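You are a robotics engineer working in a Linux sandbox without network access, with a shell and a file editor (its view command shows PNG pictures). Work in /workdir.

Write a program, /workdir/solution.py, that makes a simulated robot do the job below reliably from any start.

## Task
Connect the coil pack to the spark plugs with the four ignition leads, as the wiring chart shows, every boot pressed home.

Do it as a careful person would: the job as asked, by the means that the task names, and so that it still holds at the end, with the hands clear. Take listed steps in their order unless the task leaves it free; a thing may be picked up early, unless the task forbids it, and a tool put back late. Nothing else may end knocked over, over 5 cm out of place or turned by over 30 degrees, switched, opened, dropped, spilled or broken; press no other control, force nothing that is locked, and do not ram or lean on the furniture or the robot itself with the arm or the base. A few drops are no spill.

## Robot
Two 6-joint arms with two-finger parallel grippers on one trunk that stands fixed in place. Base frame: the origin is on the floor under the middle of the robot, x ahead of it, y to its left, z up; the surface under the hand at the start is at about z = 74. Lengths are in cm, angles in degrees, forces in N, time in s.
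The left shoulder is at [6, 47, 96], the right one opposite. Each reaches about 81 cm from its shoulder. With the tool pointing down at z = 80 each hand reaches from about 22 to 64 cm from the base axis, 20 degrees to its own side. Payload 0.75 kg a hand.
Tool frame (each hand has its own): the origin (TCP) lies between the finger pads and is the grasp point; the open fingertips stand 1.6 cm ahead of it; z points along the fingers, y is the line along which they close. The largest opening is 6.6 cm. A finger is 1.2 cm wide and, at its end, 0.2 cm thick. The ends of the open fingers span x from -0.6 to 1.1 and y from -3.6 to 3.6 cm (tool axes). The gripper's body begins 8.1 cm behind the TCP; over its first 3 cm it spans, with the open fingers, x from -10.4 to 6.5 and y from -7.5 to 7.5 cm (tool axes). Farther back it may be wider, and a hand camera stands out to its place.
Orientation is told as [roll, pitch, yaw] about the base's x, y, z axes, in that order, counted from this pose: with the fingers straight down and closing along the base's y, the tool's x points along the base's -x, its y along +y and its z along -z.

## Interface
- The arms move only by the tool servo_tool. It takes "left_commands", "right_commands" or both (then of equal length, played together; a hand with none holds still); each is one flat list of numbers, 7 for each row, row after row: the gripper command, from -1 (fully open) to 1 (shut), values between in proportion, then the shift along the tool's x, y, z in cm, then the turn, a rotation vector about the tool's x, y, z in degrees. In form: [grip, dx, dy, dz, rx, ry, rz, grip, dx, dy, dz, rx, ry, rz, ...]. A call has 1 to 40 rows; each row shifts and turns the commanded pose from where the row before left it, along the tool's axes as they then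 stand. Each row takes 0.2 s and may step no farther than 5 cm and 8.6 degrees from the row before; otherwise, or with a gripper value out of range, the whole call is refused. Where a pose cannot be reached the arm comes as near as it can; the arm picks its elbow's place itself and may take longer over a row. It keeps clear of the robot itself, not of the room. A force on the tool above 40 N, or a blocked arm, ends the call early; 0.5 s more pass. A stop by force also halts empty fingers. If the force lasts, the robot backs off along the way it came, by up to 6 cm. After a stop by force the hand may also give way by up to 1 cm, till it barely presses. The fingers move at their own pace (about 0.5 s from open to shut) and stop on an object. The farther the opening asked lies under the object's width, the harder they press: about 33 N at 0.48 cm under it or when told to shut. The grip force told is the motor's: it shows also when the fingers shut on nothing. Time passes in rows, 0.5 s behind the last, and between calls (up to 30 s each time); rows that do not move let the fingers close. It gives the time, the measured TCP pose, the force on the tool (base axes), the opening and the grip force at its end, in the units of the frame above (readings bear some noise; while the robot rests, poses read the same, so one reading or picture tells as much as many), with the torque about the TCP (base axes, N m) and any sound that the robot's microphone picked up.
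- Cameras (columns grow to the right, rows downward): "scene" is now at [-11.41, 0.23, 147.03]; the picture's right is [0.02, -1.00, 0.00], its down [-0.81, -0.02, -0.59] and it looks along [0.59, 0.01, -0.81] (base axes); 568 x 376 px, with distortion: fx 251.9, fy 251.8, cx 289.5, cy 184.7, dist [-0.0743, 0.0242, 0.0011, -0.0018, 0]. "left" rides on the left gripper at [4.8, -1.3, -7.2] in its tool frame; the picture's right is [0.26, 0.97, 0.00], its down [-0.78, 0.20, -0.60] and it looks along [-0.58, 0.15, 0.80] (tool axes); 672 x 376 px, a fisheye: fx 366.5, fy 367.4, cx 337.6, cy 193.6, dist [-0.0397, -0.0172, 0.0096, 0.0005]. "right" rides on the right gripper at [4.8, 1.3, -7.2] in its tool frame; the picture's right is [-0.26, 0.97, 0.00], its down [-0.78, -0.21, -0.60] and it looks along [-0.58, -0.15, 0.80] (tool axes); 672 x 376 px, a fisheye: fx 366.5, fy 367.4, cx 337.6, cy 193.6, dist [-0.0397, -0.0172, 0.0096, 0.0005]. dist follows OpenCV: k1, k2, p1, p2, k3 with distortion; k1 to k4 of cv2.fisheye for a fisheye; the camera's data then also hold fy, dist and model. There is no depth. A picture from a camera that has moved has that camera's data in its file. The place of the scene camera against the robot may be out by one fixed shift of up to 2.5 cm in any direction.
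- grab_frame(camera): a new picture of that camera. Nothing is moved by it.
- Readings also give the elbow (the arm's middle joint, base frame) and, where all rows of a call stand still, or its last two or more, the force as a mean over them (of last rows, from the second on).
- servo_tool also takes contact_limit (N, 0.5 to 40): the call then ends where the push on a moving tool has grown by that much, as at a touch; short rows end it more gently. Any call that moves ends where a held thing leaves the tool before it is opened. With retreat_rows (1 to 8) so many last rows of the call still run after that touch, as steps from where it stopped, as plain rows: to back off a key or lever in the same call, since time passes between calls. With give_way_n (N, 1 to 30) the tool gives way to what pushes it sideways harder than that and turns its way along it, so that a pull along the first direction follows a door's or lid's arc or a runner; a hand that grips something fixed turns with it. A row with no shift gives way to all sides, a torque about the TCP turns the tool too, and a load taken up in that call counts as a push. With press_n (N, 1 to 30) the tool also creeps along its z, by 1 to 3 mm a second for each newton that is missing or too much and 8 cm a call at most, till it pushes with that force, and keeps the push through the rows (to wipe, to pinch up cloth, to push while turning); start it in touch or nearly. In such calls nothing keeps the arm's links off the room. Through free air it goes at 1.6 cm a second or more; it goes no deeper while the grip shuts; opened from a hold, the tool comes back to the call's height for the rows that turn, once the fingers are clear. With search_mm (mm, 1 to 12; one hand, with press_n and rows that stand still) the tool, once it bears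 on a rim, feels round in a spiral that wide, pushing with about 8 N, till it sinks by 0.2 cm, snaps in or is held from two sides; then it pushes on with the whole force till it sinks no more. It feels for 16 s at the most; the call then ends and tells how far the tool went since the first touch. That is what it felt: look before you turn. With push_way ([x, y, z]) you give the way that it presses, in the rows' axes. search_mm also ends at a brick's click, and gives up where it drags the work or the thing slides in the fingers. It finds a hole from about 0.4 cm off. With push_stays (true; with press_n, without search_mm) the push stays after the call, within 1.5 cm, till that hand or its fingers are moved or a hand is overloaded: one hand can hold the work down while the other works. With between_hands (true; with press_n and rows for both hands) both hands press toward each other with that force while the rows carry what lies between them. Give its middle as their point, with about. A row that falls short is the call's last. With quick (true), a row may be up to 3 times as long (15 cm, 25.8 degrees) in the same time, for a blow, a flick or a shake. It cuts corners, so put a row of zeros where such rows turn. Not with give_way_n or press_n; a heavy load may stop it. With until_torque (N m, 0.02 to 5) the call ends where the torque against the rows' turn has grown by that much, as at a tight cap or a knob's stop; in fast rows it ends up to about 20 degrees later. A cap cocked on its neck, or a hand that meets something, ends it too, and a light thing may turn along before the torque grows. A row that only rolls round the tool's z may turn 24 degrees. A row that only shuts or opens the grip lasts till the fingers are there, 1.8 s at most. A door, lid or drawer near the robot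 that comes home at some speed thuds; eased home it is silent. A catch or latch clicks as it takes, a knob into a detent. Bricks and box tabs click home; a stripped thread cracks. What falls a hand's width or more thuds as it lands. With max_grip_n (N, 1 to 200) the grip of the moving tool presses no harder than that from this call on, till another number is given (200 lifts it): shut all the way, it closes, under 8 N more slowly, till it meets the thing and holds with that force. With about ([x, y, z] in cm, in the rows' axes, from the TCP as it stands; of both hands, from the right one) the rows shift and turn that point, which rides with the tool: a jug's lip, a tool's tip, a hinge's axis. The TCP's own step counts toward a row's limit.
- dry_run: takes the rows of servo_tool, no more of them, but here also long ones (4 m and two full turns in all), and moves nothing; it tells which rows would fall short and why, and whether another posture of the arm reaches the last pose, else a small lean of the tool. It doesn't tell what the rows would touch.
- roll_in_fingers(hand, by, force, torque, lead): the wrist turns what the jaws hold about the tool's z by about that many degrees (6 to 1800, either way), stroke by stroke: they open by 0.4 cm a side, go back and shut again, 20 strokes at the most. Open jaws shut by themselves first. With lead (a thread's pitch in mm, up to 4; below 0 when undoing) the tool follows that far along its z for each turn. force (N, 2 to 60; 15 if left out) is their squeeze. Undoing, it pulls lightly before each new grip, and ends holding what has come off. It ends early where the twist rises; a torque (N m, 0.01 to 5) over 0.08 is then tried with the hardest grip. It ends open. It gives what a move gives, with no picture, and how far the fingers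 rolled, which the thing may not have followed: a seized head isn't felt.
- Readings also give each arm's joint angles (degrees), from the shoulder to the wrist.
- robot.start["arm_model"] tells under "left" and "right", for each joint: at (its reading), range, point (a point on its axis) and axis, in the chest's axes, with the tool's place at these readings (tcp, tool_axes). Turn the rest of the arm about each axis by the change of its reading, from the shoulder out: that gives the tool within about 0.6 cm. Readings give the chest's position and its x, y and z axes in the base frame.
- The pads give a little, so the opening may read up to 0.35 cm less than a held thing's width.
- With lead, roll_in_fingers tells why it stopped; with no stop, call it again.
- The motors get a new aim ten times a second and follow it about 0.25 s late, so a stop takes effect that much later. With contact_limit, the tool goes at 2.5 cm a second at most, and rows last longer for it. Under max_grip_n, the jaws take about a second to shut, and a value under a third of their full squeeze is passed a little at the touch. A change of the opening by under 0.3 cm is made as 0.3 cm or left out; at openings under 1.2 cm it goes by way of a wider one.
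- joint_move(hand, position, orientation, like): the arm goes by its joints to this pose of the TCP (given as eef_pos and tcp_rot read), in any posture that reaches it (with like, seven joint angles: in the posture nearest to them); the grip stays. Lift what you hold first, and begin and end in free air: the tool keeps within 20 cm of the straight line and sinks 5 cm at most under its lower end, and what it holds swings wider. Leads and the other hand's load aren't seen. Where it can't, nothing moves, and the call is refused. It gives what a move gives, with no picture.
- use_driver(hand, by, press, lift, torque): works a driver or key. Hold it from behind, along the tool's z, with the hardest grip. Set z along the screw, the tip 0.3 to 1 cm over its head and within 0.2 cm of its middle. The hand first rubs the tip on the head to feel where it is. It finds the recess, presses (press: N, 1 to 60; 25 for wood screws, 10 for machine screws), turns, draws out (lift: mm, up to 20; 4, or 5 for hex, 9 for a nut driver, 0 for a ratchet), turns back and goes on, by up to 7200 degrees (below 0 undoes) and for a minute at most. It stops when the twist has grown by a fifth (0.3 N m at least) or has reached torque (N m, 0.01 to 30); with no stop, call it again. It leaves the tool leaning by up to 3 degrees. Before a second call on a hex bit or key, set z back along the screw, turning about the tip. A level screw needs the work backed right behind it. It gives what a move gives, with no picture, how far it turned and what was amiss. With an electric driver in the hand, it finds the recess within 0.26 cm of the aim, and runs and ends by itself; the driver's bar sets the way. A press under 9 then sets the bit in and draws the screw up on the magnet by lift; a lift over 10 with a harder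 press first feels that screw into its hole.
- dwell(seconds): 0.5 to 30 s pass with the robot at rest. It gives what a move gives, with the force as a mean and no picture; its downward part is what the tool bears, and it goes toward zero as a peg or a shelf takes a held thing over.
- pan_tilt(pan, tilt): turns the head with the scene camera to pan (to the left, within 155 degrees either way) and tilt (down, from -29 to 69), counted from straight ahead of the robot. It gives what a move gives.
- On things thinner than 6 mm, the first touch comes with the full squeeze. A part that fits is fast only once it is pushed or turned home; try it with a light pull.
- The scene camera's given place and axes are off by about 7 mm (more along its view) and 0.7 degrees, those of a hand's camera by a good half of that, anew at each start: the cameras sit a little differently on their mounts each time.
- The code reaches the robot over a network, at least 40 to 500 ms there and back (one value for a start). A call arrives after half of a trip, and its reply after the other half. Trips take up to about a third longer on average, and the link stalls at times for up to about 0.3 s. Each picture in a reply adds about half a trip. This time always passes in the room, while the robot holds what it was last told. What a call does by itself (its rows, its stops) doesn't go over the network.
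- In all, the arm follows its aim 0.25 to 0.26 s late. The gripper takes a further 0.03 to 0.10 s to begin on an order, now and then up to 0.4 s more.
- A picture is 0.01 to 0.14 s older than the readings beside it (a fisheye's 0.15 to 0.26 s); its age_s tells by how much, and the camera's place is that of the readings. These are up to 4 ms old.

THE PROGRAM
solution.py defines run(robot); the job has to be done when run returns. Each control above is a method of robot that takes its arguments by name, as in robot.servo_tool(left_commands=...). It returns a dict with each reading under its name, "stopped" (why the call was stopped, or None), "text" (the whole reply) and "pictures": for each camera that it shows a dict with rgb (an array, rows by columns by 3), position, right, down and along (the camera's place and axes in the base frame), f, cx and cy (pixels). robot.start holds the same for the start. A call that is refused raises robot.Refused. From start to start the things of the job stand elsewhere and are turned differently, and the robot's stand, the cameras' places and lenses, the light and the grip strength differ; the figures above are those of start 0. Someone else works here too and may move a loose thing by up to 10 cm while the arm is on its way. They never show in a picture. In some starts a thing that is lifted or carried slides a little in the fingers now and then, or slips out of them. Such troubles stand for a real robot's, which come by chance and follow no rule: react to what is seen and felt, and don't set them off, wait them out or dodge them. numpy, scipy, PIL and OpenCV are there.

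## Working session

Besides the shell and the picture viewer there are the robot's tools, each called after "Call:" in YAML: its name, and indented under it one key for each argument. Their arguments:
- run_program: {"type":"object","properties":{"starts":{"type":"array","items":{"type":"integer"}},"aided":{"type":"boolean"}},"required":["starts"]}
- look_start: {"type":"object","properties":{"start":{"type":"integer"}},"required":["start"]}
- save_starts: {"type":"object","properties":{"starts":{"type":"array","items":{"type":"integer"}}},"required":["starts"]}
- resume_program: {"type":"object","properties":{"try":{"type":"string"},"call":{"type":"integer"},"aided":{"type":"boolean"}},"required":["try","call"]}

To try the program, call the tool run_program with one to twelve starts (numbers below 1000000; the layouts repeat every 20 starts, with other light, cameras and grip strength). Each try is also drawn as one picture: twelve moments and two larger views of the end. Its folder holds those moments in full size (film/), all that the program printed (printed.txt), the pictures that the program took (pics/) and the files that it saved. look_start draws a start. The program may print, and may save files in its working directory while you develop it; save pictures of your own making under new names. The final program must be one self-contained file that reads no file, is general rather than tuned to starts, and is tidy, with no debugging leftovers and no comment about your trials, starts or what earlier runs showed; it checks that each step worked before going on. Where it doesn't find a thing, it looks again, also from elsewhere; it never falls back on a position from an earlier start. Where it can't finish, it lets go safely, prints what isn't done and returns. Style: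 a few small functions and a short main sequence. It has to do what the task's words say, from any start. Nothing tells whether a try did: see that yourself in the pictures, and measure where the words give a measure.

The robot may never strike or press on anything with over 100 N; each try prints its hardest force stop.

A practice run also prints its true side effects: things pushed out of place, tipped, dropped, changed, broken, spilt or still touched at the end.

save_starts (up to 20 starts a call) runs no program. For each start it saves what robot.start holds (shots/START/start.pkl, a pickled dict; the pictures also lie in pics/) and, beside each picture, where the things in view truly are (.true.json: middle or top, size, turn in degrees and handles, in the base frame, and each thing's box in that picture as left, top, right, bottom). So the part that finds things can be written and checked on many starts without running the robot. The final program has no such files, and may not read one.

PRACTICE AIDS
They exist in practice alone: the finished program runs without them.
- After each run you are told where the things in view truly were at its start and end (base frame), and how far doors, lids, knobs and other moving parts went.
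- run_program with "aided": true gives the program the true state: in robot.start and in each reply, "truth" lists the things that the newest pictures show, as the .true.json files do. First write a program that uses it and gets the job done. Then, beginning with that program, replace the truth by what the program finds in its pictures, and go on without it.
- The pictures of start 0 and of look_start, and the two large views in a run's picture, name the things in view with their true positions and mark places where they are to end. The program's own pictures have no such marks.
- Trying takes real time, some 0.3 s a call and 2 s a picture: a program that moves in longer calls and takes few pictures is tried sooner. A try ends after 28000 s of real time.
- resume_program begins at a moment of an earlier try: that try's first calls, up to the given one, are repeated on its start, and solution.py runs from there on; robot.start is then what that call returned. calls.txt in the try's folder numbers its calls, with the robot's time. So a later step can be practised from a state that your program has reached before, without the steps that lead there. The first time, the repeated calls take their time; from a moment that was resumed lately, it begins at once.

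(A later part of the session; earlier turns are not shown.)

```bash
cd /workdir; cat src/10_geometry.py src/20_engine.py; cat dev/build.sh dev/spy.py dev/hooks.py dev/full.py
```

```text
"""Connects the coil pack to the spark plugs as the wiring chart shows.

Lengths are in cm, angles in degrees, forces in N. Poses are 4 x 4 matrices in the base frame.
"""
import itertools
from contextlib import suppress
from dataclasses import dataclass, field
from functools import lru_cache

import cv2
import numpy as np
from numpy.linalg import inv, norm
from scipy.optimize import least_squares, linear_sum_assignment
from scipy.spatial import cKDTree
from scipy.spatial.transform import Rotation

TABLE = 74.0
UP = np.array([0.0, 0.0, 1.0])
TOOL_DOWN = np.diag([-1.0, 1.0, -1.0])


class Trouble(Exception):
    """A step did not work out."""


# ---------------------------------------------------------------- geometry

def unit(v):
    return np.asarray(v, float) / (norm(v, axis=-1, keepdims=True) + 1e-12)


def dot(a, b):
    return (a * b).sum(-1, keepdims=True)


def transposed(R):
    return np.swapaxes(R, -1, -2)


def spin(axis, angle):
    """The rotation about the x, y or z axis (0, 1, 2). Like most helpers here, it also takes whole arrays."""
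    c, s = np.cos(np.radians(angle)), np.sin(np.radians(angle))
    i, j = (axis + 1) % 3, (axis + 2) % 3
    R = np.zeros(np.shape(angle) + (3, 3))
    R[..., axis, axis], R[..., i, i], R[..., j, j], R[..., j, i], R[..., i, j] = 1, c, c, s, -s
    return R


def turn(vector):
    return cv2.Rodrigues(np.radians(np.asarray(vector, float)))[0]


def turn_of(R):
    return Rotation.from_matrix(R).as_rotvec(degrees=True)


def pose(R, p):
    T = np.zeros(np.broadcast_shapes(np.shape(R)[:-2], np.shape(p)[:-1]) + (4, 4))
    T[..., :3, :3], T[..., :3, 3], T[..., 3, 3] = R, p, 1
    return T


def nudge(d):
    """The pose made of a rotation vector and a shift."""
    return pose(turn(d[:3]), d[3:6])


def gap(A, B):
    """The rotation vector and shift that lead from pose A to pose B, in A's axes."""
    D = inv(A) @ B
    return np.r_[turn_of(D[:3, :3]), D[:3, 3]]


def shifted(T, by):
    return pose(T[..., :3, :3], T[..., :3, 3] + by)


def apply(T, points):
    shift = T[..., :3, 3] if T.ndim == 2 or np.ndim(points) == 1 else T[..., None, :3, 3]
    return np.asarray(points, float) @ transposed(T[..., :3, :3]) + shift


def between(A, B, step):
    """Evenly spaced poses on the straight way from A to B, without A."""
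    d = gap(A, B)
    n = int(max(1, np.ceil(norm(d[3:]) / step), np.ceil(norm(d[:3]) / 6)))
    return np.array([A @ nudge(d * k / n) for k in range(1, n + 1)])


def grid(*axes):
    return np.stack(np.meshgrid(*axes, indexing="ij"), -1).reshape(-1, len(axes)).astype(float)


def box_distance(points, boxes):
    """Each point's distance from the nearest box, negative inside."""
    distance, xyz = np.inf, np.moveaxis(points, -1, 0).astype(np.float32, order="C")
    for low, high in np.float32(boxes):
        outside = np.array([np.maximum(a - x, x - b) for a, x, b in zip(low, xyz, high)])
        distance = np.minimum(distance, norm(np.maximum(outside, 0), axis=0) + np.minimum(outside.max(0), 0))
    return distance


def short(have, want):
    """How far a measure falls short of what is wanted."""
    return np.maximum(np.subtract(want, have), 0)


def best_apart(points, scores, spacing, count):
    """The indices of the best points that keep the spacing from each other."""
    scores, chosen = np.array(scores, float), []
    while len(chosen) < count and np.isfinite(scores).any():
        chosen.append(scores.argmax())
        scores[norm(points - points[chosen[-1]], axis=-1) < spacing] = -np.inf
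    return chosen


# ---------------------------------------------------------------- cameras

class View:
    """A picture together with the lens and the pose of the camera that took it."""

    def __init__(self, picture):
        self.rgb = picture["rgb"].astype(np.float32)
        self.size = np.array(self.rgb.shape[1::-1])
        self.fisheye = picture["model"] == "fisheye"
        self.k = picture["dist"]
        self.focal = np.array([picture["f"], picture["fy"]])
        self.centre = np.array([picture["cx"], picture["cy"]])
        u, _, v = np.linalg.svd(np.column_stack([picture[a] for a in ("right", "down", "along")]))
        self.T = pose(u @ v, picture["position"])
        self.depth = np.full(self.size[::-1] // 4, 999, np.float32)  # how far each ray runs clear of known things

    @property
    def eye(self):
        return self.T[:3, 3]

    def distort(self, xy):
        k, r2 = self.k, (xy ** 2).sum(-1, keepdims=True)
        if self.fisheye:
            return xy * (1 + r2 * (k[0] + r2 * (k[1] + r2 * (k[2] + r2 * k[3]))))
        p = np.array([k[3], k[2]])
        return xy * (1 + r2 * (k[0] + r2 * (k[1] + r2 * k[4])) + 2 * (xy @ p)[..., None]) + r2 * p

    def pixels(self, points, T=None):
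        T = self.T if T is None else T
        P = (np.asarray(points, float) - T[:3, 3]) @ T[:3, :3]
        xy, z = P[..., :2], P[..., 2:]
        xy = unit(xy) * np.arctan2(norm(xy, axis=-1, keepdims=True), z) if self.fisheye else xy / np.maximum(z, 1)
        return self.distort(xy) * self.focal + self.centre

    def rays(self, pixels):
        seen = (np.asarray(pixels, float) - self.centre) / self.focal
        xy = seen.copy()
        for _ in range(6):
            xy += seen - self.distort(xy)
        r = norm(xy, axis=-1, keepdims=True)
        v = [unit(xy) * np.sin(r), np.cos(r)] if self.fisheye else [xy, np.ones_like(r)]
        return unit(np.concatenate(v, -1)) @ self.T[:3, :3].T

    def on_plane(self, pixels, point, normal=UP):
        v = self.rays(pixels)
        return self.eye + v * (((point - self.eye) @ normal) / (v @ normal))[..., None]

    def block(self, T, boxes):
        """Notes that these boxes, given in the frame T, hide what lies behind them."""
        pixels = grid(*map(range, self.depth.shape))[:, ::-1] * 4 + 1.5
        eye, rays = apply(inv(T), self.eye), self.rays(pixels) @ T[:3, :3]
        for box in boxes[[box_distance(eye, [box]) > 0.5 for box in boxes]]:
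            ends = (box[:, None] - eye) / (rays + 1e-9)
            near, far = ends.min(0).max(-1), ends.max(0).min(-1)
            self.depth = np.minimum(self.depth, np.where((near < far) & (near > 0), near, 999).reshape(self.depth.shape))

    def sight(self, points):
        """The points' pixels, their size in cm a pixel, and whether they are in plain view."""
        pixels, distance = self.pixels(points), norm(points - self.eye, axis=-1)
        x, y = np.moveaxis(np.clip(pixels // 4, 0, self.size // 4 - 1).astype(int), -1, 0)
        inside = ((pixels > 1) & (pixels < self.size - 2)).all(-1)
        return pixels, distance / self.focal[0], inside & (distance < self.depth[y, x] + 0.6)


def sample(image, pixels):
    """The image's values at fractional pixels."""
    px = np.asarray(pixels, np.float32)
    flat = np.resize(px.reshape(-1, 2), (px.size // 2048 + 1, 1024, 2))
    values = cv2.remap(image, flat, None, cv2.INTER_LINEAR, borderMode=cv2.BORDER_REPLICATE)
    return values.reshape(-1, *image.shape[2:])[:px.size // 2].reshape(px.shape[:-1] + image.shape[2:])


def peak(scores):
    """The best place in a map of scores, as an offset from its middle, and the score there."""
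    y, x = np.unravel_index(scores.argmax(), scores.shape)
    if not (0 < x < scores.shape[1] - 1 and 0 < y < scores.shape[0] - 1):
        return np.zeros(2), 0.0
    w = scores[y - 1:y + 2, x - 1:x + 2].astype(float)
    mixed = (w[2, 2] + w[0, 0] - w[0, 2] - w[2, 0]) / 4
    H = [[w[1, 2] + w[1, 0] - 2 * w[1, 1] - 1e-9, mixed], [mixed, w[2, 1] + w[0, 1] - 2 * w[1, 1] - 1e-9]]
    fine = -np.linalg.solve(H, [(w[1, 2] - w[1, 0]) / 2, (w[2, 1] - w[0, 1]) / 2])
    return np.array([x, y]) + np.clip(fine, -1, 1) - (np.array(scores.shape[::-1]) - 1) / 2, w[1, 1]


# ---------------------------------------------------------------- the engine and its landmarks
# Engine frame: on the table under the middle of the plug wells, x away from the coil pack, y along the row.

WELLS = {name: np.array([0.0, 7.0 * (1.5 - i), 7.5]) for i, name in enumerate("1234")}
TOWERS = {name: np.array([-12.5, 3.6 * (1.5 - i), 6.16]) for i, name in enumerate("ABCD")}
ENGINE_BOXES = np.array([[[-18, -17.5, -5], [9, 17.5, 0.5]], [[-6.2, -15, 0], [6.2, 15, 7.5]],
                         [[-15.6, -7.7, 0], [-10.2, 7.7, 3.95]]]
                        + [[p - [0.8, 0.8, 3], p + [0.8, 0.8, 0]] for p in TOWERS.values()])
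STROKES = {
    "1": [[-46, 59, 8, 86, 5, -81], [-46, -82, 55, -82]],
    "2": [[-48, 54, -23, 83, 37, 76, 47, 27, -45, -61, -54, -82, 52, -83]],
    "3": [[-50, 61, 14, 89, 51, 40, -4, 0, 48, -23, 42, -74, -18, -85, -52, -56]],
    "4": [[33, -85, 29, 92, -66, -41, 61, -45]],
    "A": [[-49, -56, 0, 63, 50, -56], [-37, -21, 38, -20]],
    "B": [[26, 0, 42, 39, 19, 55, -43, 55, -43, -55, 32, -53, 51, -28, 28, 4, -46, 3]],
    "C": [[47, 39, 12, 60, -34, 48, -50, 0, -32, -48, 17, -58, 49, -35]],
    "D": [[41, -34, 43, 32, 14, 54, -43, 55, -43, -55, 19, -52, 48, -18, 49, 17, 41, -34]],
}


def glyph(name, width):
    """A label as an image of 100 px a cm."""
    image = np.zeros((401, 401), np.uint8)
    lines = [np.reshape(s, (-1, 2)) * [1, -1] + 200 for s in STROKES[name]]
    return cv2.polylines(image, lines, False, 255, width).astype(np.float32)


def rings(*bands):
    """Concentric discs (radius, brightness), from the largest on, as an image of 100 px a cm."""
    image = np.zeros((401, 401), np.float32)
    for radius, value in bands:
        cv2.circle(image, (200, 200), round(radius * 100), value, -1)
    return image


@dataclass(eq=False)
class Mark:
    """A flat landmark in the engine frame."""
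    name: str
    point: np.ndarray
    image: np.ndarray
    half: float
    up: tuple = (1.0, 0.0, 0.0)


MARKS = (
    [Mark("well " + n, p, rings((3, 53), (1.37, 127), (0.77, 29)), 1.6) for n, p in WELLS.items()]
    + [Mark("tower " + n, p, rings((3, 57), (0.51, 125), (0.37, 29)), 0.62) for n, p in TOWERS.items()]
    + [Mark("digit " + n, p + [-3, 0, 0], glyph(n, 36), 1.35) for n, p in WELLS.items()]
    + [Mark("letter " + n, p + [-1.9, 0, -2.21], glyph(n, 25), 0.88) for n, p in TOWERS.items()]
    + [Mark("port " + n, p + [-6, 0, -5.48], rings((3, 75), (1.18, 21)), 1.3, (0, 0, 1)) for n, p in WELLS.items()]
)


def mark_scores(view, E, mark, reach):
    """Where the mark should show, and how well it fits at each shift of up to reach pixels from there."""
    right, up, point = E[:3, :3] @ [0, -1, 0], E[:3, :3] @ mark.up, apply(E, mark.point)
    normal, distance = np.cross(right, up), norm(view.eye - point)
    middle = view.pixels(point)
    corners = view.pixels(point + mark.half * grid((-1, 1), (-1, 1)) @ [right, up])
    low, high = np.floor(corners.min(0)).astype(int), np.ceil(corners.max(0)).astype(int) + 1
    if (view.eye - point) @ normal < 0.25 * distance or (low < -reach).any() or (high > view.size + reach).any():
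        return None
    px = np.stack(np.meshgrid(*map(np.arange, low, high)), -1)
    uv = (view.on_plane(px, point, normal) - point) @ np.column_stack([right, -up])
    mask = (np.abs(uv).max(-1) < mark.half) & (norm(uv, axis=-1) < 1.15 * mark.half)
    smooth = cv2.GaussianBlur(mark.image, (0, 0), 50 * distance / view.focal[0])
    template = cv2.GaussianBlur(sample(smooth, uv * 100 + 200), (0, 0), 0.7)
    green = cv2.copyMakeBorder(view.rgb[..., 1], *[2 * reach] * 4, cv2.BORDER_CONSTANT, value=40)
    window = green[low[1] + reach:high[1] + 3 * reach, low[0] + reach:high[0] + 3 * reach]
    scores = cv2.matchTemplate(window, template, cv2.TM_CCOEFF_NORMED, mask=mask.astype(np.float32))
    return middle, np.where(np.abs(scores) < 1.001, scores, 0)


def match_near(view, E, reach):
    """The marks that show within reach cm of their expected places."""
    found = {}
    for mark in MARKS:
        _, scale, seen = view.sight(apply(E, mark.point + [-0.2, 0, 0.2]))
        result = seen and mark_scores(view, E, mark, int(np.clip(reach / scale, 3, 25)))
        if result:
            offset, score = peak(result[1])
            if score > 0.83:
                found[mark] = result[0] + offset
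    return found


def match_wide(view, E, reach=90):
    """The labels and wells, found by the turn and shift of the picture that most of them agree on."""
    hits = []
    for mark in MARKS:
        result = mark.name.startswith(("well", "digit", "letter")) and mark_scores(view, E, mark, reach)
        if result:
            middle, scores = result
            for y, x in np.argwhere((scores == cv2.dilate(scores, np.ones((15, 15)))) & (scores > 0.7)):
                hits.append((mark, complex(*middle), complex(*(middle + [x - reach, y - reach])), scores[y, x]))
    hits = sorted(hits, key=lambda h: -h[3])[:60]
    best = {}
    for a, b in itertools.combinations(hits, 2):
        scale = (a[2] - b[2]) / (a[1] - b[1]) if abs(a[1] - b[1]) > 40 else 0
        if abs(scale - 1) < 0.25:
            agreed = {h[0]: h for h in hits[::-1] if abs(a[2] + scale * (h[1] - a[1]) - h[2]) < 9}
            best = max(best, agreed, key=lambda d: sum(h[3] ** 2 for h in d.values()))
    return {mark: np.array([h[2].real, h[2].imag]) for mark, h in best.items()}


def fit_camera(view, E, found, guess, doubt):
    """Moves the view's camera to fit the marks, within the doubt (degrees, cm) of the guess. Returns the Jacobian."""
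    points, seen = apply(E, [m.point for m in found]), np.array(list(found.values()))
    fit = least_squares(lambda d: np.r_[(view.pixels(points, guess @ nudge(d)) - seen).ravel() / 0.25,
                                        d / np.repeat(doubt, 3)], np.zeros(6), loss="soft_l1")
    view.T = guess @ nudge(fit.x)
    return fit.jac


def register(view, E, rough):
    """Sets the view's camera by the engine's marks. Returns the pose's covariance, or None with too few marks."""
    guess, doubt, least = (view.T, (4, 2), 6) if rough else (view.T, (0.3, 0.12), 1)
    found = match_wide(view, E) if rough else {}
    if len(found) >= 4:
        fit_camera(view, E, found, guess, doubt)
    for reach in (0.7 if rough else 0.45, 0.2):
        found = match_near(view, E, reach)
        if len(found) < least:
            view.T = guess
            return None
        J = fit_camera(view, E, found, guess, doubt)
    return inv(J.T @ J)


def spot_engine(view):
    """The rough pose of the engine, from its red cover in a scene picture."""
    r, g, b = view.rgb.transpose(2, 0, 1)
    count, labels = cv2.connectedComponents(((r > 1.8 * g) & (r > 1.8 * b) & (r > 45)).astype(np.uint8))
    covers = []
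    for i in range(1, count):
        points = view.on_plane(np.argwhere(labels == i)[:, ::-1], UP * (TABLE + 7.5))
        low, high = np.percentile(points, [2, 98], axis=0)
        middle = (low + high) / 2
        if 25 < middle[0] < 70 and abs(middle[1]) < 30 and 20 < high[1] - low[1] < 36 and 6 < high[0] - low[0] < 20:
            covers.append((len(points), middle[0] + 3.5, middle[1]))
    return pose(np.eye(3), [*max(covers)[1:], TABLE]) if covers else None


# ---------------------------------------------------------------- the wiring chart
# Chart frame: at the middle of the board's lower edge, x into the board, y to the left, z up along it.

CHART_BOX = np.array([[[0, -21, 0], [8, 21, 30]]])
CHART_DOTS = np.array([[0, 9.25 - 8.3 * i, 20.0] for i in range(4)] + [[0, 5.3 - 5.85 * i, 6.3] for i in range(4)])


def chart_pose(place):
    x, y, yaw = np.moveaxis(place, -1, 0)
    return pose(spin(2, yaw) @ spin(1, 28), np.stack([x, y, TABLE + 0 * x], -1))


def white_dots(view, C):
    """The rays (eye, direction) to the white discs that carry the labels of a chart near the pose C."""
    pale = cv2.GaussianBlur(view.rgb.min(-1), (0, 0), 0.8)
    contours, _ = cv2.findContours((pale > 0.68 * np.percentile(pale, 95)).astype(np.uint8), cv2.RETR_LIST,
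                                   cv2.CHAIN_APPROX_NONE)
    rays = []
    for contour in (c for c in contours if len(c) > 40):
        rim = view.on_plane(contour[:, 0], C[:3, 3], C[:3, 0])
        radii = norm(rim - rim.mean(0), axis=-1)
        if 1.7 < radii.mean() < 3.1 and radii.std() < 0.08 * radii.mean():
            rays.append([view.eye, view.rays(cv2.fitEllipse(contour)[0])])
    return np.reshape(rays, (-1, 2, 3))


def locate_chart(views, place):
    """The chart's place (x, y, yaw) that best explains the discs in the views, and how many of the eight show."""
    rays = np.vstack([white_dots(view, chart_pose(place)) for view in views])
    if len(rays) < 4:
        return place, 0

    def misses(x):
        dots = apply(chart_pose(x), CHART_DOTS)[..., None, :, :]
        return norm(np.cross(dots - rays[:, :1], rays[:, 1:]), axis=-1)

    tries = np.r_[place[:2], 0] + grid(np.arange(-5, 9), np.arange(-20, 21), np.arange(-16, 17, 4))
    best = tries[np.minimum(misses(tries).min(-1), 1.5).sum(-1).argmin()]
    place = least_squares(lambda x: misses(x).min(-1), best, loss="cauchy", f_scale=0.3).x
    return place, (misses(place).min(0) < 0.6).sum()


def read_chart(views, C):
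    """The tower for each well, by the blue lines between the discs; None if unclear."""
    stub, inked = [0, 0, 3.8], np.zeros((4, 4))
    for i, j in itertools.product(range(4), repeat=2):
        line = np.linspace(CHART_DOTS[i] - stub, CHART_DOTS[4 + j] + stub, 40)
        band = apply(C, line[:, None] + grid([0], *[(-0.25, 0, 0.25)] * 2))
        r, _, b = np.moveaxis([sample(view.rgb, view.pixels(band)) for view in views], -1, 0)
        inked[i, j] = ((b - r) / (b + r + 20) > 0.12).any((0, 2)).mean()
    wells, towers = linear_sum_assignment(-inked)
    return {"1234"[i]: "ABCD"[j] for i, j in zip(wells, towers)} if inked[wells, towers].min() > 0.85 else None
cd /workdir; cat src/[1-9]*.py dev/spy.py dev/hooks.py dev/$1.py > solution.py; cd tmp; python -c "exec(open('../solution.py').read())"


import pickle, time, traceback, os
np.set_printoptions(linewidth=220, suppress=True, precision=2)
LOG = []; SENT = []; STATES = {}; G = {}
_out = open('notes.txt', 'w')
def note(*a):
    import builtins
    r = G.get('robot')
    builtins.print('#%d t%.0f c%.0f' % (r.n, r.time, time.process_time()) if r else '', *a, file=_out, flush=True)
class Spy:
    def __init__(s, robot):
        s._r = robot; s.start = robot.start; s.Refused = robot.Refused; s.n = 0; s.truth = robot.start.get('truth'); s.time = 0; G['robot'] = s
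    def __getattr__(s, name):
        f = getattr(s._r, name)
        def call(**kw):
            r = f(**kw); s.n += 1; s.truth = r.get('truth', s.truth); s.time = r.get('time', s.time)
            extra = {k: v for k, v in r.items() if not k.startswith(('left', 'right', 'chest', 'head')) and k not in ('text', 'truth', 'pictures', 'time', 'taken', 'stops so far') and not k.startswith('stopped in') and v}
            odd = [l[:150] for l in r['text'].split('\n') if 'reach' in l or 'short' in l and 'grey' not in l]
            if extra or odd: note('   call', name, {k: v for k, v in kw.items() if not isinstance(v, list)}, extra, odd or '')
            return r
        return call
def wrap(owner, name, after):
    f = owner[name] if isinstance(owner, dict) else getattr(owner, name)
    def g(*a, **k):
        r = f(*a, **k); after(r, *a, **k); return r
    owner.__setitem__(name, g) if isinstance(owner, dict) else setattr(owner, name, g)
def plain(x):
    if isinstance(x, Boot): return dict(boot=x.kind is BLACK, tip=x.tip, way=x.way, score=x.score, squash=x.squash)
    if isinstance(x, Lead): return dict(lead=[plain(x.black), x.cable, plain(x.grey)])
    if isinstance(x, View): return x.index
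    if isinstance(x, Arm): return x.side
    if isinstance(x, (list, tuple)): return [plain(y) for y in x]
    if isinstance(x, dict): return {plain(k): plain(v) for k, v in x.items()}
    return x
def unplain(x):
    if isinstance(x, dict) and 'boot' in x: return Boot(BLACK if x['boot'] else GREY, x['tip'], x['way'], x['score'], x['squash'])
    if isinstance(x, dict) and 'lead' in x: return Lead(*map(unplain, x['lead']))
    if isinstance(x, list): return [unplain(y) for y in x]
    if isinstance(x, dict): return {k: unplain(v) for k, v in x.items()}
    return x
VIEWS = []
def _looked(view, cell, arm, **k):
    view.index = len(VIEWS)
    VIEWS.append({**view.__dict__, 'rgb': cv2.imencode('.jpg', view.rgb.astype(np.uint8), [cv2.IMWRITE_JPEG_QUALITY, 97, cv2.IMWRITE_JPEG_SAMPLING_FACTOR, cv2.IMWRITE_JPEG_SAMPLING_FACTOR_444])[1], 'depth': view.depth.astype(np.float16), 'tool': arm.T, 'side': arm.side, 'n': arm.robot.n, 'truth': arm.robot.truth})
wrap(Cell, 'look', _looked)
def _sent(r, self, poses, **options):
    SENT.append(dict(side=self.side, n=self.robot.n, rows=len(poses), before=self.solve(poses[-2]) if len(poses) > 1 else None, aim=self.solve(self.aim), read=self.solve(self.read_pose()), F=self.read('contact_force'), options=options, w=self.read('width')))
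wrap(Arm, 'send', _sent)
def keep(tag, **kw): LOG.append(dict(tag=tag, n=G['robot'].n, **plain(kw)))
def state(cell): return plain(dict(engine=cell.engine, chart=cell.chart, errors=[a.errors for a in cell.arms], fitted=cell.fitted, loose=cell.loose, extra=set(cell.home), wiring=cell.wiring, mishaps=list(cell.mishaps), readings=[{k: v for k, v in a.reading.items() if k != 'pictures'} for a in cell.arms], aims=[a.aim for a in cell.arms], openings=[a.opening for a in cell.arms]))
def dump(cell):
    pickle.dump(dict(log=LOG, sent=SENT, views=VIEWS, states=STATES, start={**cell.robot.start}, **state(cell)), open('log.pkl', 'wb'))
def truth_boots(truth):
    out = []
    for t in truth or []:
        if 'boot' in t['name']:
            a, b = np.radians([t['yaw'] + 90, t['tilt']])
            out.append(('black' if 'black' in t['name'] else 'grey', np.array(t['centre']), -np.array([np.cos(a) * np.sin(b), np.sin(a) * np.sin(b), np.cos(b)])))
    return out
def restore(robot, run, call):
    D = pickle.load(open(f'/workdir/runs/{run}/log.pkl', 'rb')); S = D['states'][call]
    now = robot.start; robot.start = D['start']; robot.n = call
    cell = Cell(robot); cell.engine, cell.chart = S['engine'], S['chart']
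    cell.fitted = unplain(S['fitted']); cell.loose = {a: unplain(S['loose'][a.side]) for a in cell.arms}
    cell.home = S['extra']; cell.wiring = S['wiring']; cell.mishaps = S['mishaps']
    for a, e, aim, o in zip(cell.arms, S['errors'], S['aims'], S['openings']):
        a.errors = e; a.reading = now; a.aim = aim; a.opening = o
    cell.mind()
    return cell
def bs(b): return 'None' if b is None else f"{b.kind.name[-5:]} {b.tip.round(1)} {b.way} s{b.score:.2f}"
def ls(l): return f"[{bs(l.black)} -> {bs(l.grey)} n{len(l.cable)} top{l.cable[:,2].max():.0f}]"
def hd(arm,T): z=T[:3,2];return f"head {np.degrees(np.arctan2(z[1],z[0])):.0f} pitch {-np.degrees(np.arcsin(z[2])):.0f} q{arm.solve(T).round()}"
def tr(kind,near):
    B=[b for b in truth_boots(G['robot'].truth) if b[0] in kind.name]
    if not B:return ''
    k,c,d=min(B,key=lambda b:norm(b[1]-near));return f"true {c+d*(3.5 if kind is BLACK else 2)-near} {d}"
g=globals()
def mark(cell): STATES[cell.robot.n]=state(cell);dump(cell)
def before(name,f):
    h=g[name]
    def w(*a,**k): f(*a,**k);return h(*a,**k)
    g[name]=w
def print(*a,**k):
    import builtins
    builtins.print(*a,**k)
    if 'file' not in k: note('PRINT',*a)
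before('advance',lambda cell,well,tower:(note('STEP',well,tower,sorted(cell.home)),mark(cell)))
wrap(g,'find_wiring',lambda r,cell:note('wiring',cell.wiring,len(VIEWS),'engine',cell.engine[:2,3],'chart',cell.chart[:2,3],turn_of(cell.chart[:3,:3])[2].round()))
wrap(g,'survey',lambda r,cell,arm,*a:([note(' survey',len(VIEWS),ls(l),pinned(l,r)) for l in r],keep('survey',leads=r,upto=len(VIEWS))))
wrap(g,'plan_grasp',lambda r,cell,arm,*a:note(' plan',arm.side,'%.1f'%r.cost,'' if r.T is None else hd(arm,r.T)+f" {r.held.way} {r.held.middle[2]:.1f}"))
wrap(g,'look_again',lambda r,cell,arm,boot:(note(' again',len(VIEWS),None if r is None else f"{r.middle-boot.middle} {r.way-boot.way} {r.score:.2f}"),keep('again',boots=[boot,r],upto=len(VIEWS))))
wrap(g,'take',lambda r,cell,grasp:note(' took',grasp.arm.T[:3,3]-grasp.T[:3,3],'w',grasp.arm.read('width'),grasp.arm.read('grasp_force')))
wrap(g,'carry',lambda r,cell,arm,held,hole,*a,**k:note(' carried',hd(arm,arm.T),apply(arm.T,held.tip)-hole,'w',arm.read('width')))
wrap(g,'measure',lambda r,cell,arm,held,hole:(note(' measured',len(VIEWS),r.tip-held.tip,r.way-held.way,'%.2f'%r.score,'at',apply(arm.T,r.tip)-hole,arm.T[:3,:3]@r.way,tr(held.kind,hole)),keep('measure',boots=[r.moved(arm.T)],hole=hole,upto=len(VIEWS))))
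wrap(g,'enter',lambda r,arm,held,hole:note(' entered',r,apply(arm.T,held.tip)-hole,arm.T[:3,:3]@held.way,arm.read('contact_force'),tr(held.kind,hole)))
wrap(g,'press_home',lambda r,arm,held,hole:note(' pressed',held.kind.name[-5:],SENT[-1]['options']['press_n'],apply(arm.T,held.tip)-hole,arm.T[:3,:3]@held.way,arm.read('contact_force'),tr(held.kind,hole)))
wrap(g,'in_hole',lambda r,views,kind,hole:note(' in_hole',kind.name[-5:],len(VIEWS),f"{r.tip-hole} {r.way} {r.score:.2f}"))
wrap(g,'inspect',lambda r,cell,*a:([note(' inspected',w,len(VIEWS),ls(l)) for w,l in cell.fitted.items() if cell.wiring[w] not in cell.home],keep('inspect',leads=list(cell.fitted.values()),upto=len(VIEWS))))
def _routed(r,cell,arm,goal,load=None,strain=None):
    if r is None: note('  route none',arm.side);return
    c=cell.clearances(arm,r,arm.opening,load).min(0);T=arm.tool(r)
    if load is not None or c[2]<0.8: note('  route',arm.side,len(r),'clear',c,'ease %.0f'%arm.ease(r).min(),'strain %.1f'%(strain(T).max() if strain else 0),'top %.0f'%T[:,2,3].max(),'roll',T[:,2,1].min().round(1),T[:,2,1].max().round(1))
wrap(Cell,'route',_routed)
_init=Cell.__init__
def _cell(self,robot): _init(self,robot);G['cell']=self
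Cell.__init__=_cell
_run=run
def run(robot):
    try: _run(Spy(robot));note('END',sorted(G['cell'].home))
    except Exception: note('CRASH',traceback.format_exc()[-1200:])
    dump(G['cell'])
```

```bash
cd /workdir; cat src/25_leads.py; cat tmp/last.sh; cat dev/ed.py; cat dev/load.py; cat tmp/v.py; cat tmp/ends.py
```

```text
# ---------------------------------------------------------------- finding the leads

CABLE_RADIUS = 0.35
CABLE_LENGTH = 36


@dataclass(eq=False)
class Kind:
    """The shape of a boot. Places along it count from its tip."""
    name: str
    sections: tuple  # from, to, radius: the part that goes in, the part to hold, the neck
    colours: tuple  # place, radius, colour
    tilts: tuple  # how far the fingers may lean toward its tip, the best first

    def __post_init__(self):
        (_, self.depth, thin), (_, _, self.radius), (_, self.length, neck) = self.sections
        self.grip = self.sections[1][1] - 0.65
        sides = [(t, r, a, 0) for t0, t1, r in self.sections for t in np.linspace(t0 + 0.1, t1 - 0.1, 6) for a in (-90, 90)]
        rims = [(0.05, 0.72 * thin, a, 1) for a in (-45, -25, -8, 8, 25, 45)]
        rims += [(self.depth, self.radius, a, 1) for a in (-65, -52, -40, 40, 52, 65)]
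        self.outline = np.array(sides + rims + [(self.length, neck, a, 2) for a in (-40, -15, 15, 40)]).T


BLACK = Kind("long black", ((0.2, 4.75, 0.71), (4.75, 6.8, 1.29), (7.25, 8.2, 0.46)),
             ((0.7, 0.7, "dark"), (2.2, 0.7, "dark"), (3.7, 0.7, "dark"), (5.4, 0.95, "dark"), (6.2, 0.95, "dark"),
              (8.6, 0.35, "blue"), (9.4, 0.35, "blue")), (35, 39, 28, 22))
GREY = Kind("short grey", ((0.15, 1.35, 0.31), (1.35, 3.7, 0.85), (4.1, 5.2, 0.5)),
            ((0.4, 0.25, "brass"), (0.8, 0.25, "brass"), (2.2, 0.7, "plain"), (3.2, 0.7, "plain"), (4.5, 0.45, "plain"),
             (5.6, 0.35, "blue"), (6.4, 0.35, "blue")), (37, 43, 50, 30, 22))


@dataclass(eq=False)
class Boot:
    kind: Kind
    tip: np.ndarray
    way: np.ndarray  # from the cable toward the tip
    score: float = 0.0
    squash: np.ndarray = field(default_factory=lambda: np.eye(3))  # how a grip flattens it

    def at(self, place):
        return self.tip - np.multiply.outer(place, self.way)

    @property
    def middle(self):
        return self.at(self.kind.grip)

    @property
    def across(self):
        return np.linalg.svd(self.way[None])[2][1:]

    def moved(self, T):
        return Boot(self.kind, apply(T, self.tip), T[:3, :3] @ self.way, self.score)

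    def points(self):
        """Points a cable's radius under the surface."""
        ring = spin(2, np.arange(0, 360, 60))[:, 0, :2] @ self.across
        return np.vstack([self.at(t) + ring * (r - CABLE_RADIUS)
                          for t0, t1, r in self.kind.sections for t in np.linspace(t0 + 0.3, t1 - 0.3, int(t1 - t0) + 1)])


@dataclass(eq=False)
class Lead:
    black: Boot
    cable: np.ndarray  # from the black boot on
    grey: Boot = None

    def moved(self, T):
        return Lead(self.black.moved(T), apply(T, self.cable), self.grey and self.grey.moved(T))

    def points(self, aimed_at=None, carried=None):
        """Points all over the lead, without a boot that the hand is after and without what a carried boot drags along."""
        boots, cable = [boot for boot in (self.black, self.grey) if boot], self.cable
        if carried is self.black:
            return np.zeros((0, 3))
        if carried in boots:
            boots, cable = boots[:1], cable[:6]
        if aimed_at in boots:
            boots.remove(aimed_at)
            cable = cable[norm(cable - aimed_at.at(aimed_at.kind.length), axis=-1) > 2.5]
        return np.vstack([cable] + [boot.points() for boot in boots])

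    def course(self):
        """The middle line from tip to tip, five points a cm."""
        line = np.vstack([self.black.at(np.arange(8.0)), self.cable] + ([self.grey.at(np.arange(4.0, -1, -1))] if self.grey else []))
        return np.linspace(line[:-1], line[1:], 5, endpoint=False, axis=1).reshape(-1, 3)


@lru_cache(maxsize=40)
def colour_map(view, colour):
    """How many pixels deep each pixel lies in a patch of the colour; negative outside."""
    r, g, b = cv2.GaussianBlur(view.rgb, (0, 0), 0.7).transpose(2, 0, 1)
    warmth = (r - b) / (r + b + 20)
    mask = {"blue": warmth < -0.2, "brass": warmth > 0.33, "plain": (np.abs(warmth + 0.04) < 0.12) & (g > 55),
            "dark": (np.abs(warmth) < 0.2) & (g < 95)}[colour]
    inside, outside = (cv2.distanceTransform(m.astype(np.uint8), cv2.DIST_L2, 5) for m in (mask, ~mask))
    return cv2.GaussianBlur(np.minimum(inside, 99) - np.minimum(outside, 99), (0, 0), 0.7)


@lru_cache(maxsize=20)
def edge_map(view, blur):
    """Thin edges, smeared by blur pixels, as vectors at twice the angle of their normals."""
    image = cv2.GaussianBlur(16 * np.sqrt(view.rgb), (0, 0), 1.0)
    gradient = cv2.Sobel(image, -1, 1, 0) + 1j * cv2.Sobel(image, -1, 0, 1)
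    doubled = (gradient ** 2).mean(-1)
    slope = np.sqrt(doubled) * 16
    thin = cv2.Canny(slope.real.astype(np.int16), slope.imag.astype(np.int16), 80, 120, L2gradient=True) > 0
    edges = thin * doubled / (np.abs(doubled) + 20 ** 2)
    return cv2.GaussianBlur(np.dstack([edges.real, edges.imag]).astype(np.float32), (0, 0), blur) * 2.5 * blur


def evidence(views, points, radius, colour):
    """How well the views agree that a rod of this colour runs through the points: from -2 to 1."""
    total = 0
    for view in views:
        pixels, scale, seen = view.sight(points)
        value = np.clip(sample(colour_map(view, colour), pixels) * scale / radius, -2, 1)
        if colour == "blue":
            value = np.maximum(value, np.where(sample(colour_map(view, "dark"), pixels) > 0, -0.7, -2))
        total = total + np.stack([value * seen, seen])
    return total[0] / np.maximum(total[1] + 0.5, 2.5)


def colour_score(views, kind, tips, ways):
    return np.mean([evidence(views, tips - t * ways, r, colour) for t, r, colour in kind.colours], 0)


def edge_score(view, kind, tips, ways, blur, squash=np.eye(3)):
    """The share of the boot's outline that lies on edges of the picture, smeared by blur cm."""
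    t, r, angle, role = kind.outline[..., None]
    tips, ways = tips[:, None], ways[:, None]
    axis = tips - t * ways
    to_eye = view.eye - axis
    near = (to_eye - ways * dot(to_eye, ways)) @ inv(squash)
    angle = np.where(role == 0, np.sign(angle) * np.arccos(r / np.maximum(norm(near, axis=-1, keepdims=True), 2)),
                     np.radians(angle))
    near = unit(near) * np.where((role == 1) & (dot(to_eye, ways) > 0), -1, 1)
    side = np.cross(ways, near)
    points = axis + r * (near * np.cos(angle) + side * np.sin(angle)) @ squash
    along = np.where(role == 0, ways, (side * np.cos(angle) - near * np.sin(angle)) @ squash)
    pixels, scale, seen = view.sight(points)
    u, v = np.moveaxis(unit(view.pixels(points + 0.05 * along) - pixels), -1, 0)
    edges = sample(edge_map(view, max(1, round(blur / np.median(scale)))), pixels)
    return (np.minimum(edges[..., 0] * (v * v - u * u) - edges[..., 1] * 2 * u * v, 1) * seen).mean(-1)


def fit_boot(views, boot, cm=0.3, degrees=8, prior=None):
    """The pose near the given one that best fits the pictures, found by narrowing random search."""
    kind, random = boot.kind, np.random.default_rng(0)
    mean, spread = np.zeros(5), np.diag([cm] * 3 + [np.radians(degrees)] * 2) ** 2
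    for blur in np.repeat([0.25, 0.12, 0.06], 5):
        x = random.multivariate_normal(mean, spread, 200)
        ways = unit(boot.way + x[:, 3:] @ boot.across)
        tips = boot.middle + x[:, :3] + kind.grip * ways
        scores = 0.4 * colour_score(views, kind, tips, ways) + (prior(tips, ways) if prior else 0)
        scores += np.sort([edge_score(view, kind, tips, ways, blur, boot.squash) for view in views], 0)[-4:].mean(0)
        elite = x[np.argsort(scores)[-30:]]
        mean, spread = elite.mean(0), 0.3 * spread + 0.7 * (elite - mean).T @ (elite - mean) / 30
    return Boot(kind, tips[scores.argmax()], ways[scores.argmax()], scores.max())


def blue_cloud(views, low, high):
    """Points on cables within a box."""
    points = grid(*map(np.arange, low, high, [0.75] * 3))
    points = points[evidence(views, points, CABLE_RADIUS, "blue") > -0.3]
    points = (points[:, None] + grid(*[(-0.25, 0, 0.25)] * 3)).reshape(-1, 3)
    scores = evidence(views, points, CABLE_RADIUS, "blue")
    return points[scores > 0.25][best_apart(points[scores > 0.25], scores[scores > 0.25], 0.55, 600)]


def directions(count):
    """Unit vectors spread evenly over the sphere."""
    z, angle = np.linspace(-1, 1, count), np.arange(count) * np.pi * (3 - 5 ** 0.5)
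    return np.column_stack([np.sqrt(1 - z * z) * np.cos(angle), np.sqrt(1 - z * z) * np.sin(angle), z])


def find_boots(views, kind, cloud, least=0.45):
    """The boots of this kind in which cables of the cloud end."""
    ways = np.tile(directions(400), (len(cloud), 1))
    tips = np.repeat(cloud, 400, 0) + (kind.length + 0.4) * ways
    scores = np.zeros(len(tips))
    for t, r, colour in kind.colours[::-1]:
        scores += evidence(views, tips - t * ways, r, colour)
        keep = np.argsort(scores)[-max(len(scores) // 2, 500):]
        tips, ways, scores = tips[keep], ways[keep], scores[keep]
    scores = scores / len(kind.colours) + np.mean([edge_score(view, kind, tips, ways, 0.25) for view in views], 0)
    seeds = [i for i in best_apart(tips - kind.grip * ways, scores, 1.5, 6) if scores[i] > 0.2]
    boots = [fit_boot(views, Boot(kind, tips[i], ways[i])) for i in seeds]
    order = best_apart(np.array([b.middle for b in boots]), [b.score for b in boots], 1.6 * kind.radius, 6)
    return [boots[i] for i in order if boots[i].score > least]


def trace(views, black, greys):
    """The lead that begins in a black boot: its cable, a point a cm, and which of the grey boots it ends in."""
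    bends = np.vstack([[0, 0, 0], 0.15 * directions(14), 0.33 * directions(30), 0.55 * directions(40)])
    paths, ways, scores = black.at(black.kind.length)[None, None], -black.way[None], np.zeros(1)
    endings = []
    for length in range(1, CABLE_LENGTH + 3):
        onward = unit(ways[:, None] + bends)
        points = paths[:, -1:] + onward
        gain = evidence(views, points, CABLE_RADIUS, "blue") - 3 * (1 - dot(onward, ways[:, None])[..., 0])
        gain -= 3 * np.maximum(TABLE - points[..., 2], 0)
        if length > 5:
            gain -= (norm(points[:, :, None] - paths[:, None, :-4], axis=-1) < 0.6).any(-1)
        scores = (scores[:, None] + gain).ravel()
        points, onward = points.reshape(-1, 3), onward.reshape(-1, 3)
        keep = np.argsort(scores)[-2500:]
        keep = keep[best_apart(np.c_[points, onward][keep], scores[keep], 0.35, 80)]
        paths = np.concatenate([paths[keep // len(bends)], points[keep, None]], 1)
        ways, scores = onward[keep], scores[keep]
        for grey in greys if length >= CABLE_LENGTH - 2 else ():
            miss = norm(paths[:, -1] - grey.at(grey.kind.length), axis=-1) + norm(ways - grey.way, axis=-1)
            endings += [(scores[i] - 3 * miss[i], paths[i], grey) for i in np.flatnonzero(miss < 1.5)]
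        if length == CABLE_LENGTH:
            endings.append((scores[0] - 12, paths[0], None))
    return Lead(black, *max(endings, key=lambda e: e[0])[1:])
N=${1:-$(ls /workdir/runs | tail -1 | cut -c1-3)}
for R in /workdir/runs/${N}_start${2:-*}/; do echo "== $R"; grep -v "^  File\|^    r = f\|Traceback\|\^\^\^\|~~~" $R/notes.txt | grep -E "${G:-.}" | tail -${T:-200} | cut -c1-${W:-250}; done
def sub(f,a,b,n=1):
    f='/workdir/'+f;s=open(f).read();assert a in s,(f,a);open(f,'w').write(s.replace(a,b) if n==0 else s.replace(a,b,n))
def redef(f,start,new,end=None):
    """replace from the text `start` up to the next top-level (or same-indent) definition"""
    import re
    f='/workdir/'+f;s=open(f).read();i=s.index(start);ind=len(start)-len(start.lstrip(' '))
    if end: j=s.index(end,i+1)
    else:
        m=re.compile(r'\n\n+(?= {0,%d}\S)'%ind).search(s,i);j=m.start()+1 if m else len(s)
    open(f,'w').write(s[:i]+new+s[j:])
import pickle,time,glob,sys,os
exec(''.join(open(f).read() for f in sorted(glob.glob('/workdir/src/[1-8]*.py'))))
np.set_printoptions(linewidth=200,suppress=True,precision=2)
def mk(d):
    v=View.__new__(View);v.__dict__.update(d);v.rgb=(cv2.imdecode(v.rgb,1) if v.rgb.ndim<3 else v.rgb).astype(np.float32);v.depth=v.depth.astype(np.float32) if hasattr(v,'depth') else None;return v
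def load(run):
    D=pickle.load(open(f'/workdir/runs/{run}/log.pkl','rb'))
    for l in D['log']:
        if 'view' in l:l['view']=mk(l['view'])
    if 'views' in D: D['views']=[mk(v) for v in D['views']]
    return D
def save(name,im): cv2.imwrite(name,np.clip(im,0,255).astype(np.uint8)[...,::-1])
def gam(im,g=.6): return 255*(np.clip(im,0,255)/255)**g
def ortho(v,o,a,b,ra,rb,res,g=.6,lines=1):
    u=np.arange(ra[0]*res,ra[1]*res+1)/res;w=np.arange(rb[0]*res,rb[1]*res+1)/res
    im=np.ascontiguousarray(gam(sample(v.rgb,v.pixels(o+u[None,:,None]*a+w[:,None,None]*b)),g)).astype(np.uint8)
    if lines:
        for i in range(int(np.ceil(ra[0])),int(ra[1])+1):
            for j in range(int(np.ceil(rb[0])),int(rb[1])+1):
                if i%lines==0 and j%lines==0: cv2.circle(im,(int((i-ra[0])*res),int((j-rb[0])*res)),2 if i==0 or j==0 else 1,(0,255,0) if i%5 and j%5 else (255,0,0),-1)
    return im
def tile(ims,cols):
    H=max(i.shape[0] for i in ims)+2;W=max(i.shape[1] for i in ims)+2
    ims=[np.pad(i,((0,H-i.shape[0]),(0,W-i.shape[1]),(0,0))) for i in ims]
    while len(ims)%cols: ims.append(np.zeros_like(ims[0]))
    return np.vstack([np.hstack(ims[i:i+cols]) for i in range(0,len(ims),cols)])
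def tboots(truth):
    out=[]
    for t in truth:
        if 'boot' in t['name']:
            a,b=np.radians([t['yaw']+90,t['tilt']]);d=-np.array([np.cos(a)*np.sin(b),np.sin(a)*np.sin(b),np.cos(b)])
            if abs(t['tilt']-90)<20 and d[0]>0: d=d*[-1,-1,1]
            out.append(('black' if 'black' in t['name'] else 'grey',np.array(t['centre']),d))
    return out
S16=[0,6,9,11,14,15,17,18,19,4,8,13]
def prep(v,T,op,E,other=None):
    v.depth=np.full(v.size[::-1]//4,999,np.float32);v.block(T,finger_boxes(op,20));v.block(E,ENGINE_BOXES)
    if other is not None: v.block(other[0],np.vstack([HAND_BOXES,finger_boxes(other[1],12)]))
    return v
def drawboot(im,v,b,c=(255,255,0)):
    s=unit(np.cross(b.way,b.middle-v.eye))
    for t0,t1,r in b.kind.sections:
        cv2.polylines(im,[(v.pixels(np.array([b.at(t0)+r*s,b.at(t1)+r*s,b.at(t1)-r*s,b.at(t0)-r*s]))*16).astype(np.int32)],True,c,1,cv2.LINE_AA,4)
def pic(v,boots=(),cables=(),cloud=(),g=.6):
    im=np.ascontiguousarray(gam(v.rgb,g)).astype(np.uint8)
    for b in boots:drawboot(im,v,b)
    for k,c in enumerate(cables):cv2.polylines(im,[(v.pixels(c)*16).astype(np.int32)],False,[(255,0,0),(0,255,0),(255,0,255),(255,128,0)][k%4],1,cv2.LINE_AA,4)
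    if len(cloud):
        for p in v.pixels(cloud):cv2.circle(im,tuple(p.astype(int).tolist()),1,(255,255,255),-1)
    return np.ascontiguousarray(im[::-1,::-1]) if v.fisheye else im

def unplain(x):
    if isinstance(x, dict) and 'boot' in x: return Boot(BLACK if x['boot'] else GREY, x['tip'], x['way'], x['score'], x['squash'])
    if isinstance(x, dict) and 'lead' in x: return Lead(*map(unplain, x['lead']))
    if isinstance(x, list): return [unplain(y) for y in x]
    if isinstance(x, dict): return {k: unplain(v) for k, v in x.items()}
    return x
# v.py run tag [k] : show the views of the k-th log entry with this tag, cropped
exec(open('/workdir/dev/load.py').read())
run,tag=sys.argv[1:3];k=int(sys.argv[3]) if len(sys.argv)>3 else -1;nv=int(sys.argv[4]) if len(sys.argv)>4 else 4
D=load(run);L=[l for l in D['log'] if l['tag']==tag][k];V=D['views'][L['upto']-nv:L['upto']]
leads=unplain(L.get('leads',[]));boots=[b for b in unplain(L.get('boots',[]))+[x for l in leads for x in (l.black,l.grey)] if b]
for v in V:print(v.side,v.eye)
save('/workdir/tmp/a.png',tile([pic(v,boots,[l.cable for l in leads]) for v in V],2))
import sys,cv2,numpy as np
ims=[cv2.imread(f'/workdir/runs/{r}/film.png')[600:] for r in sys.argv[1:]]
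cv2.imwrite('/workdir/tmp/a.png',np.vstack(ims))
```

```bash
cd /workdir; sh dev/build.sh full; python -m pyflakes solution.py 2>/dev/null | head
```

```text
(no output)
```

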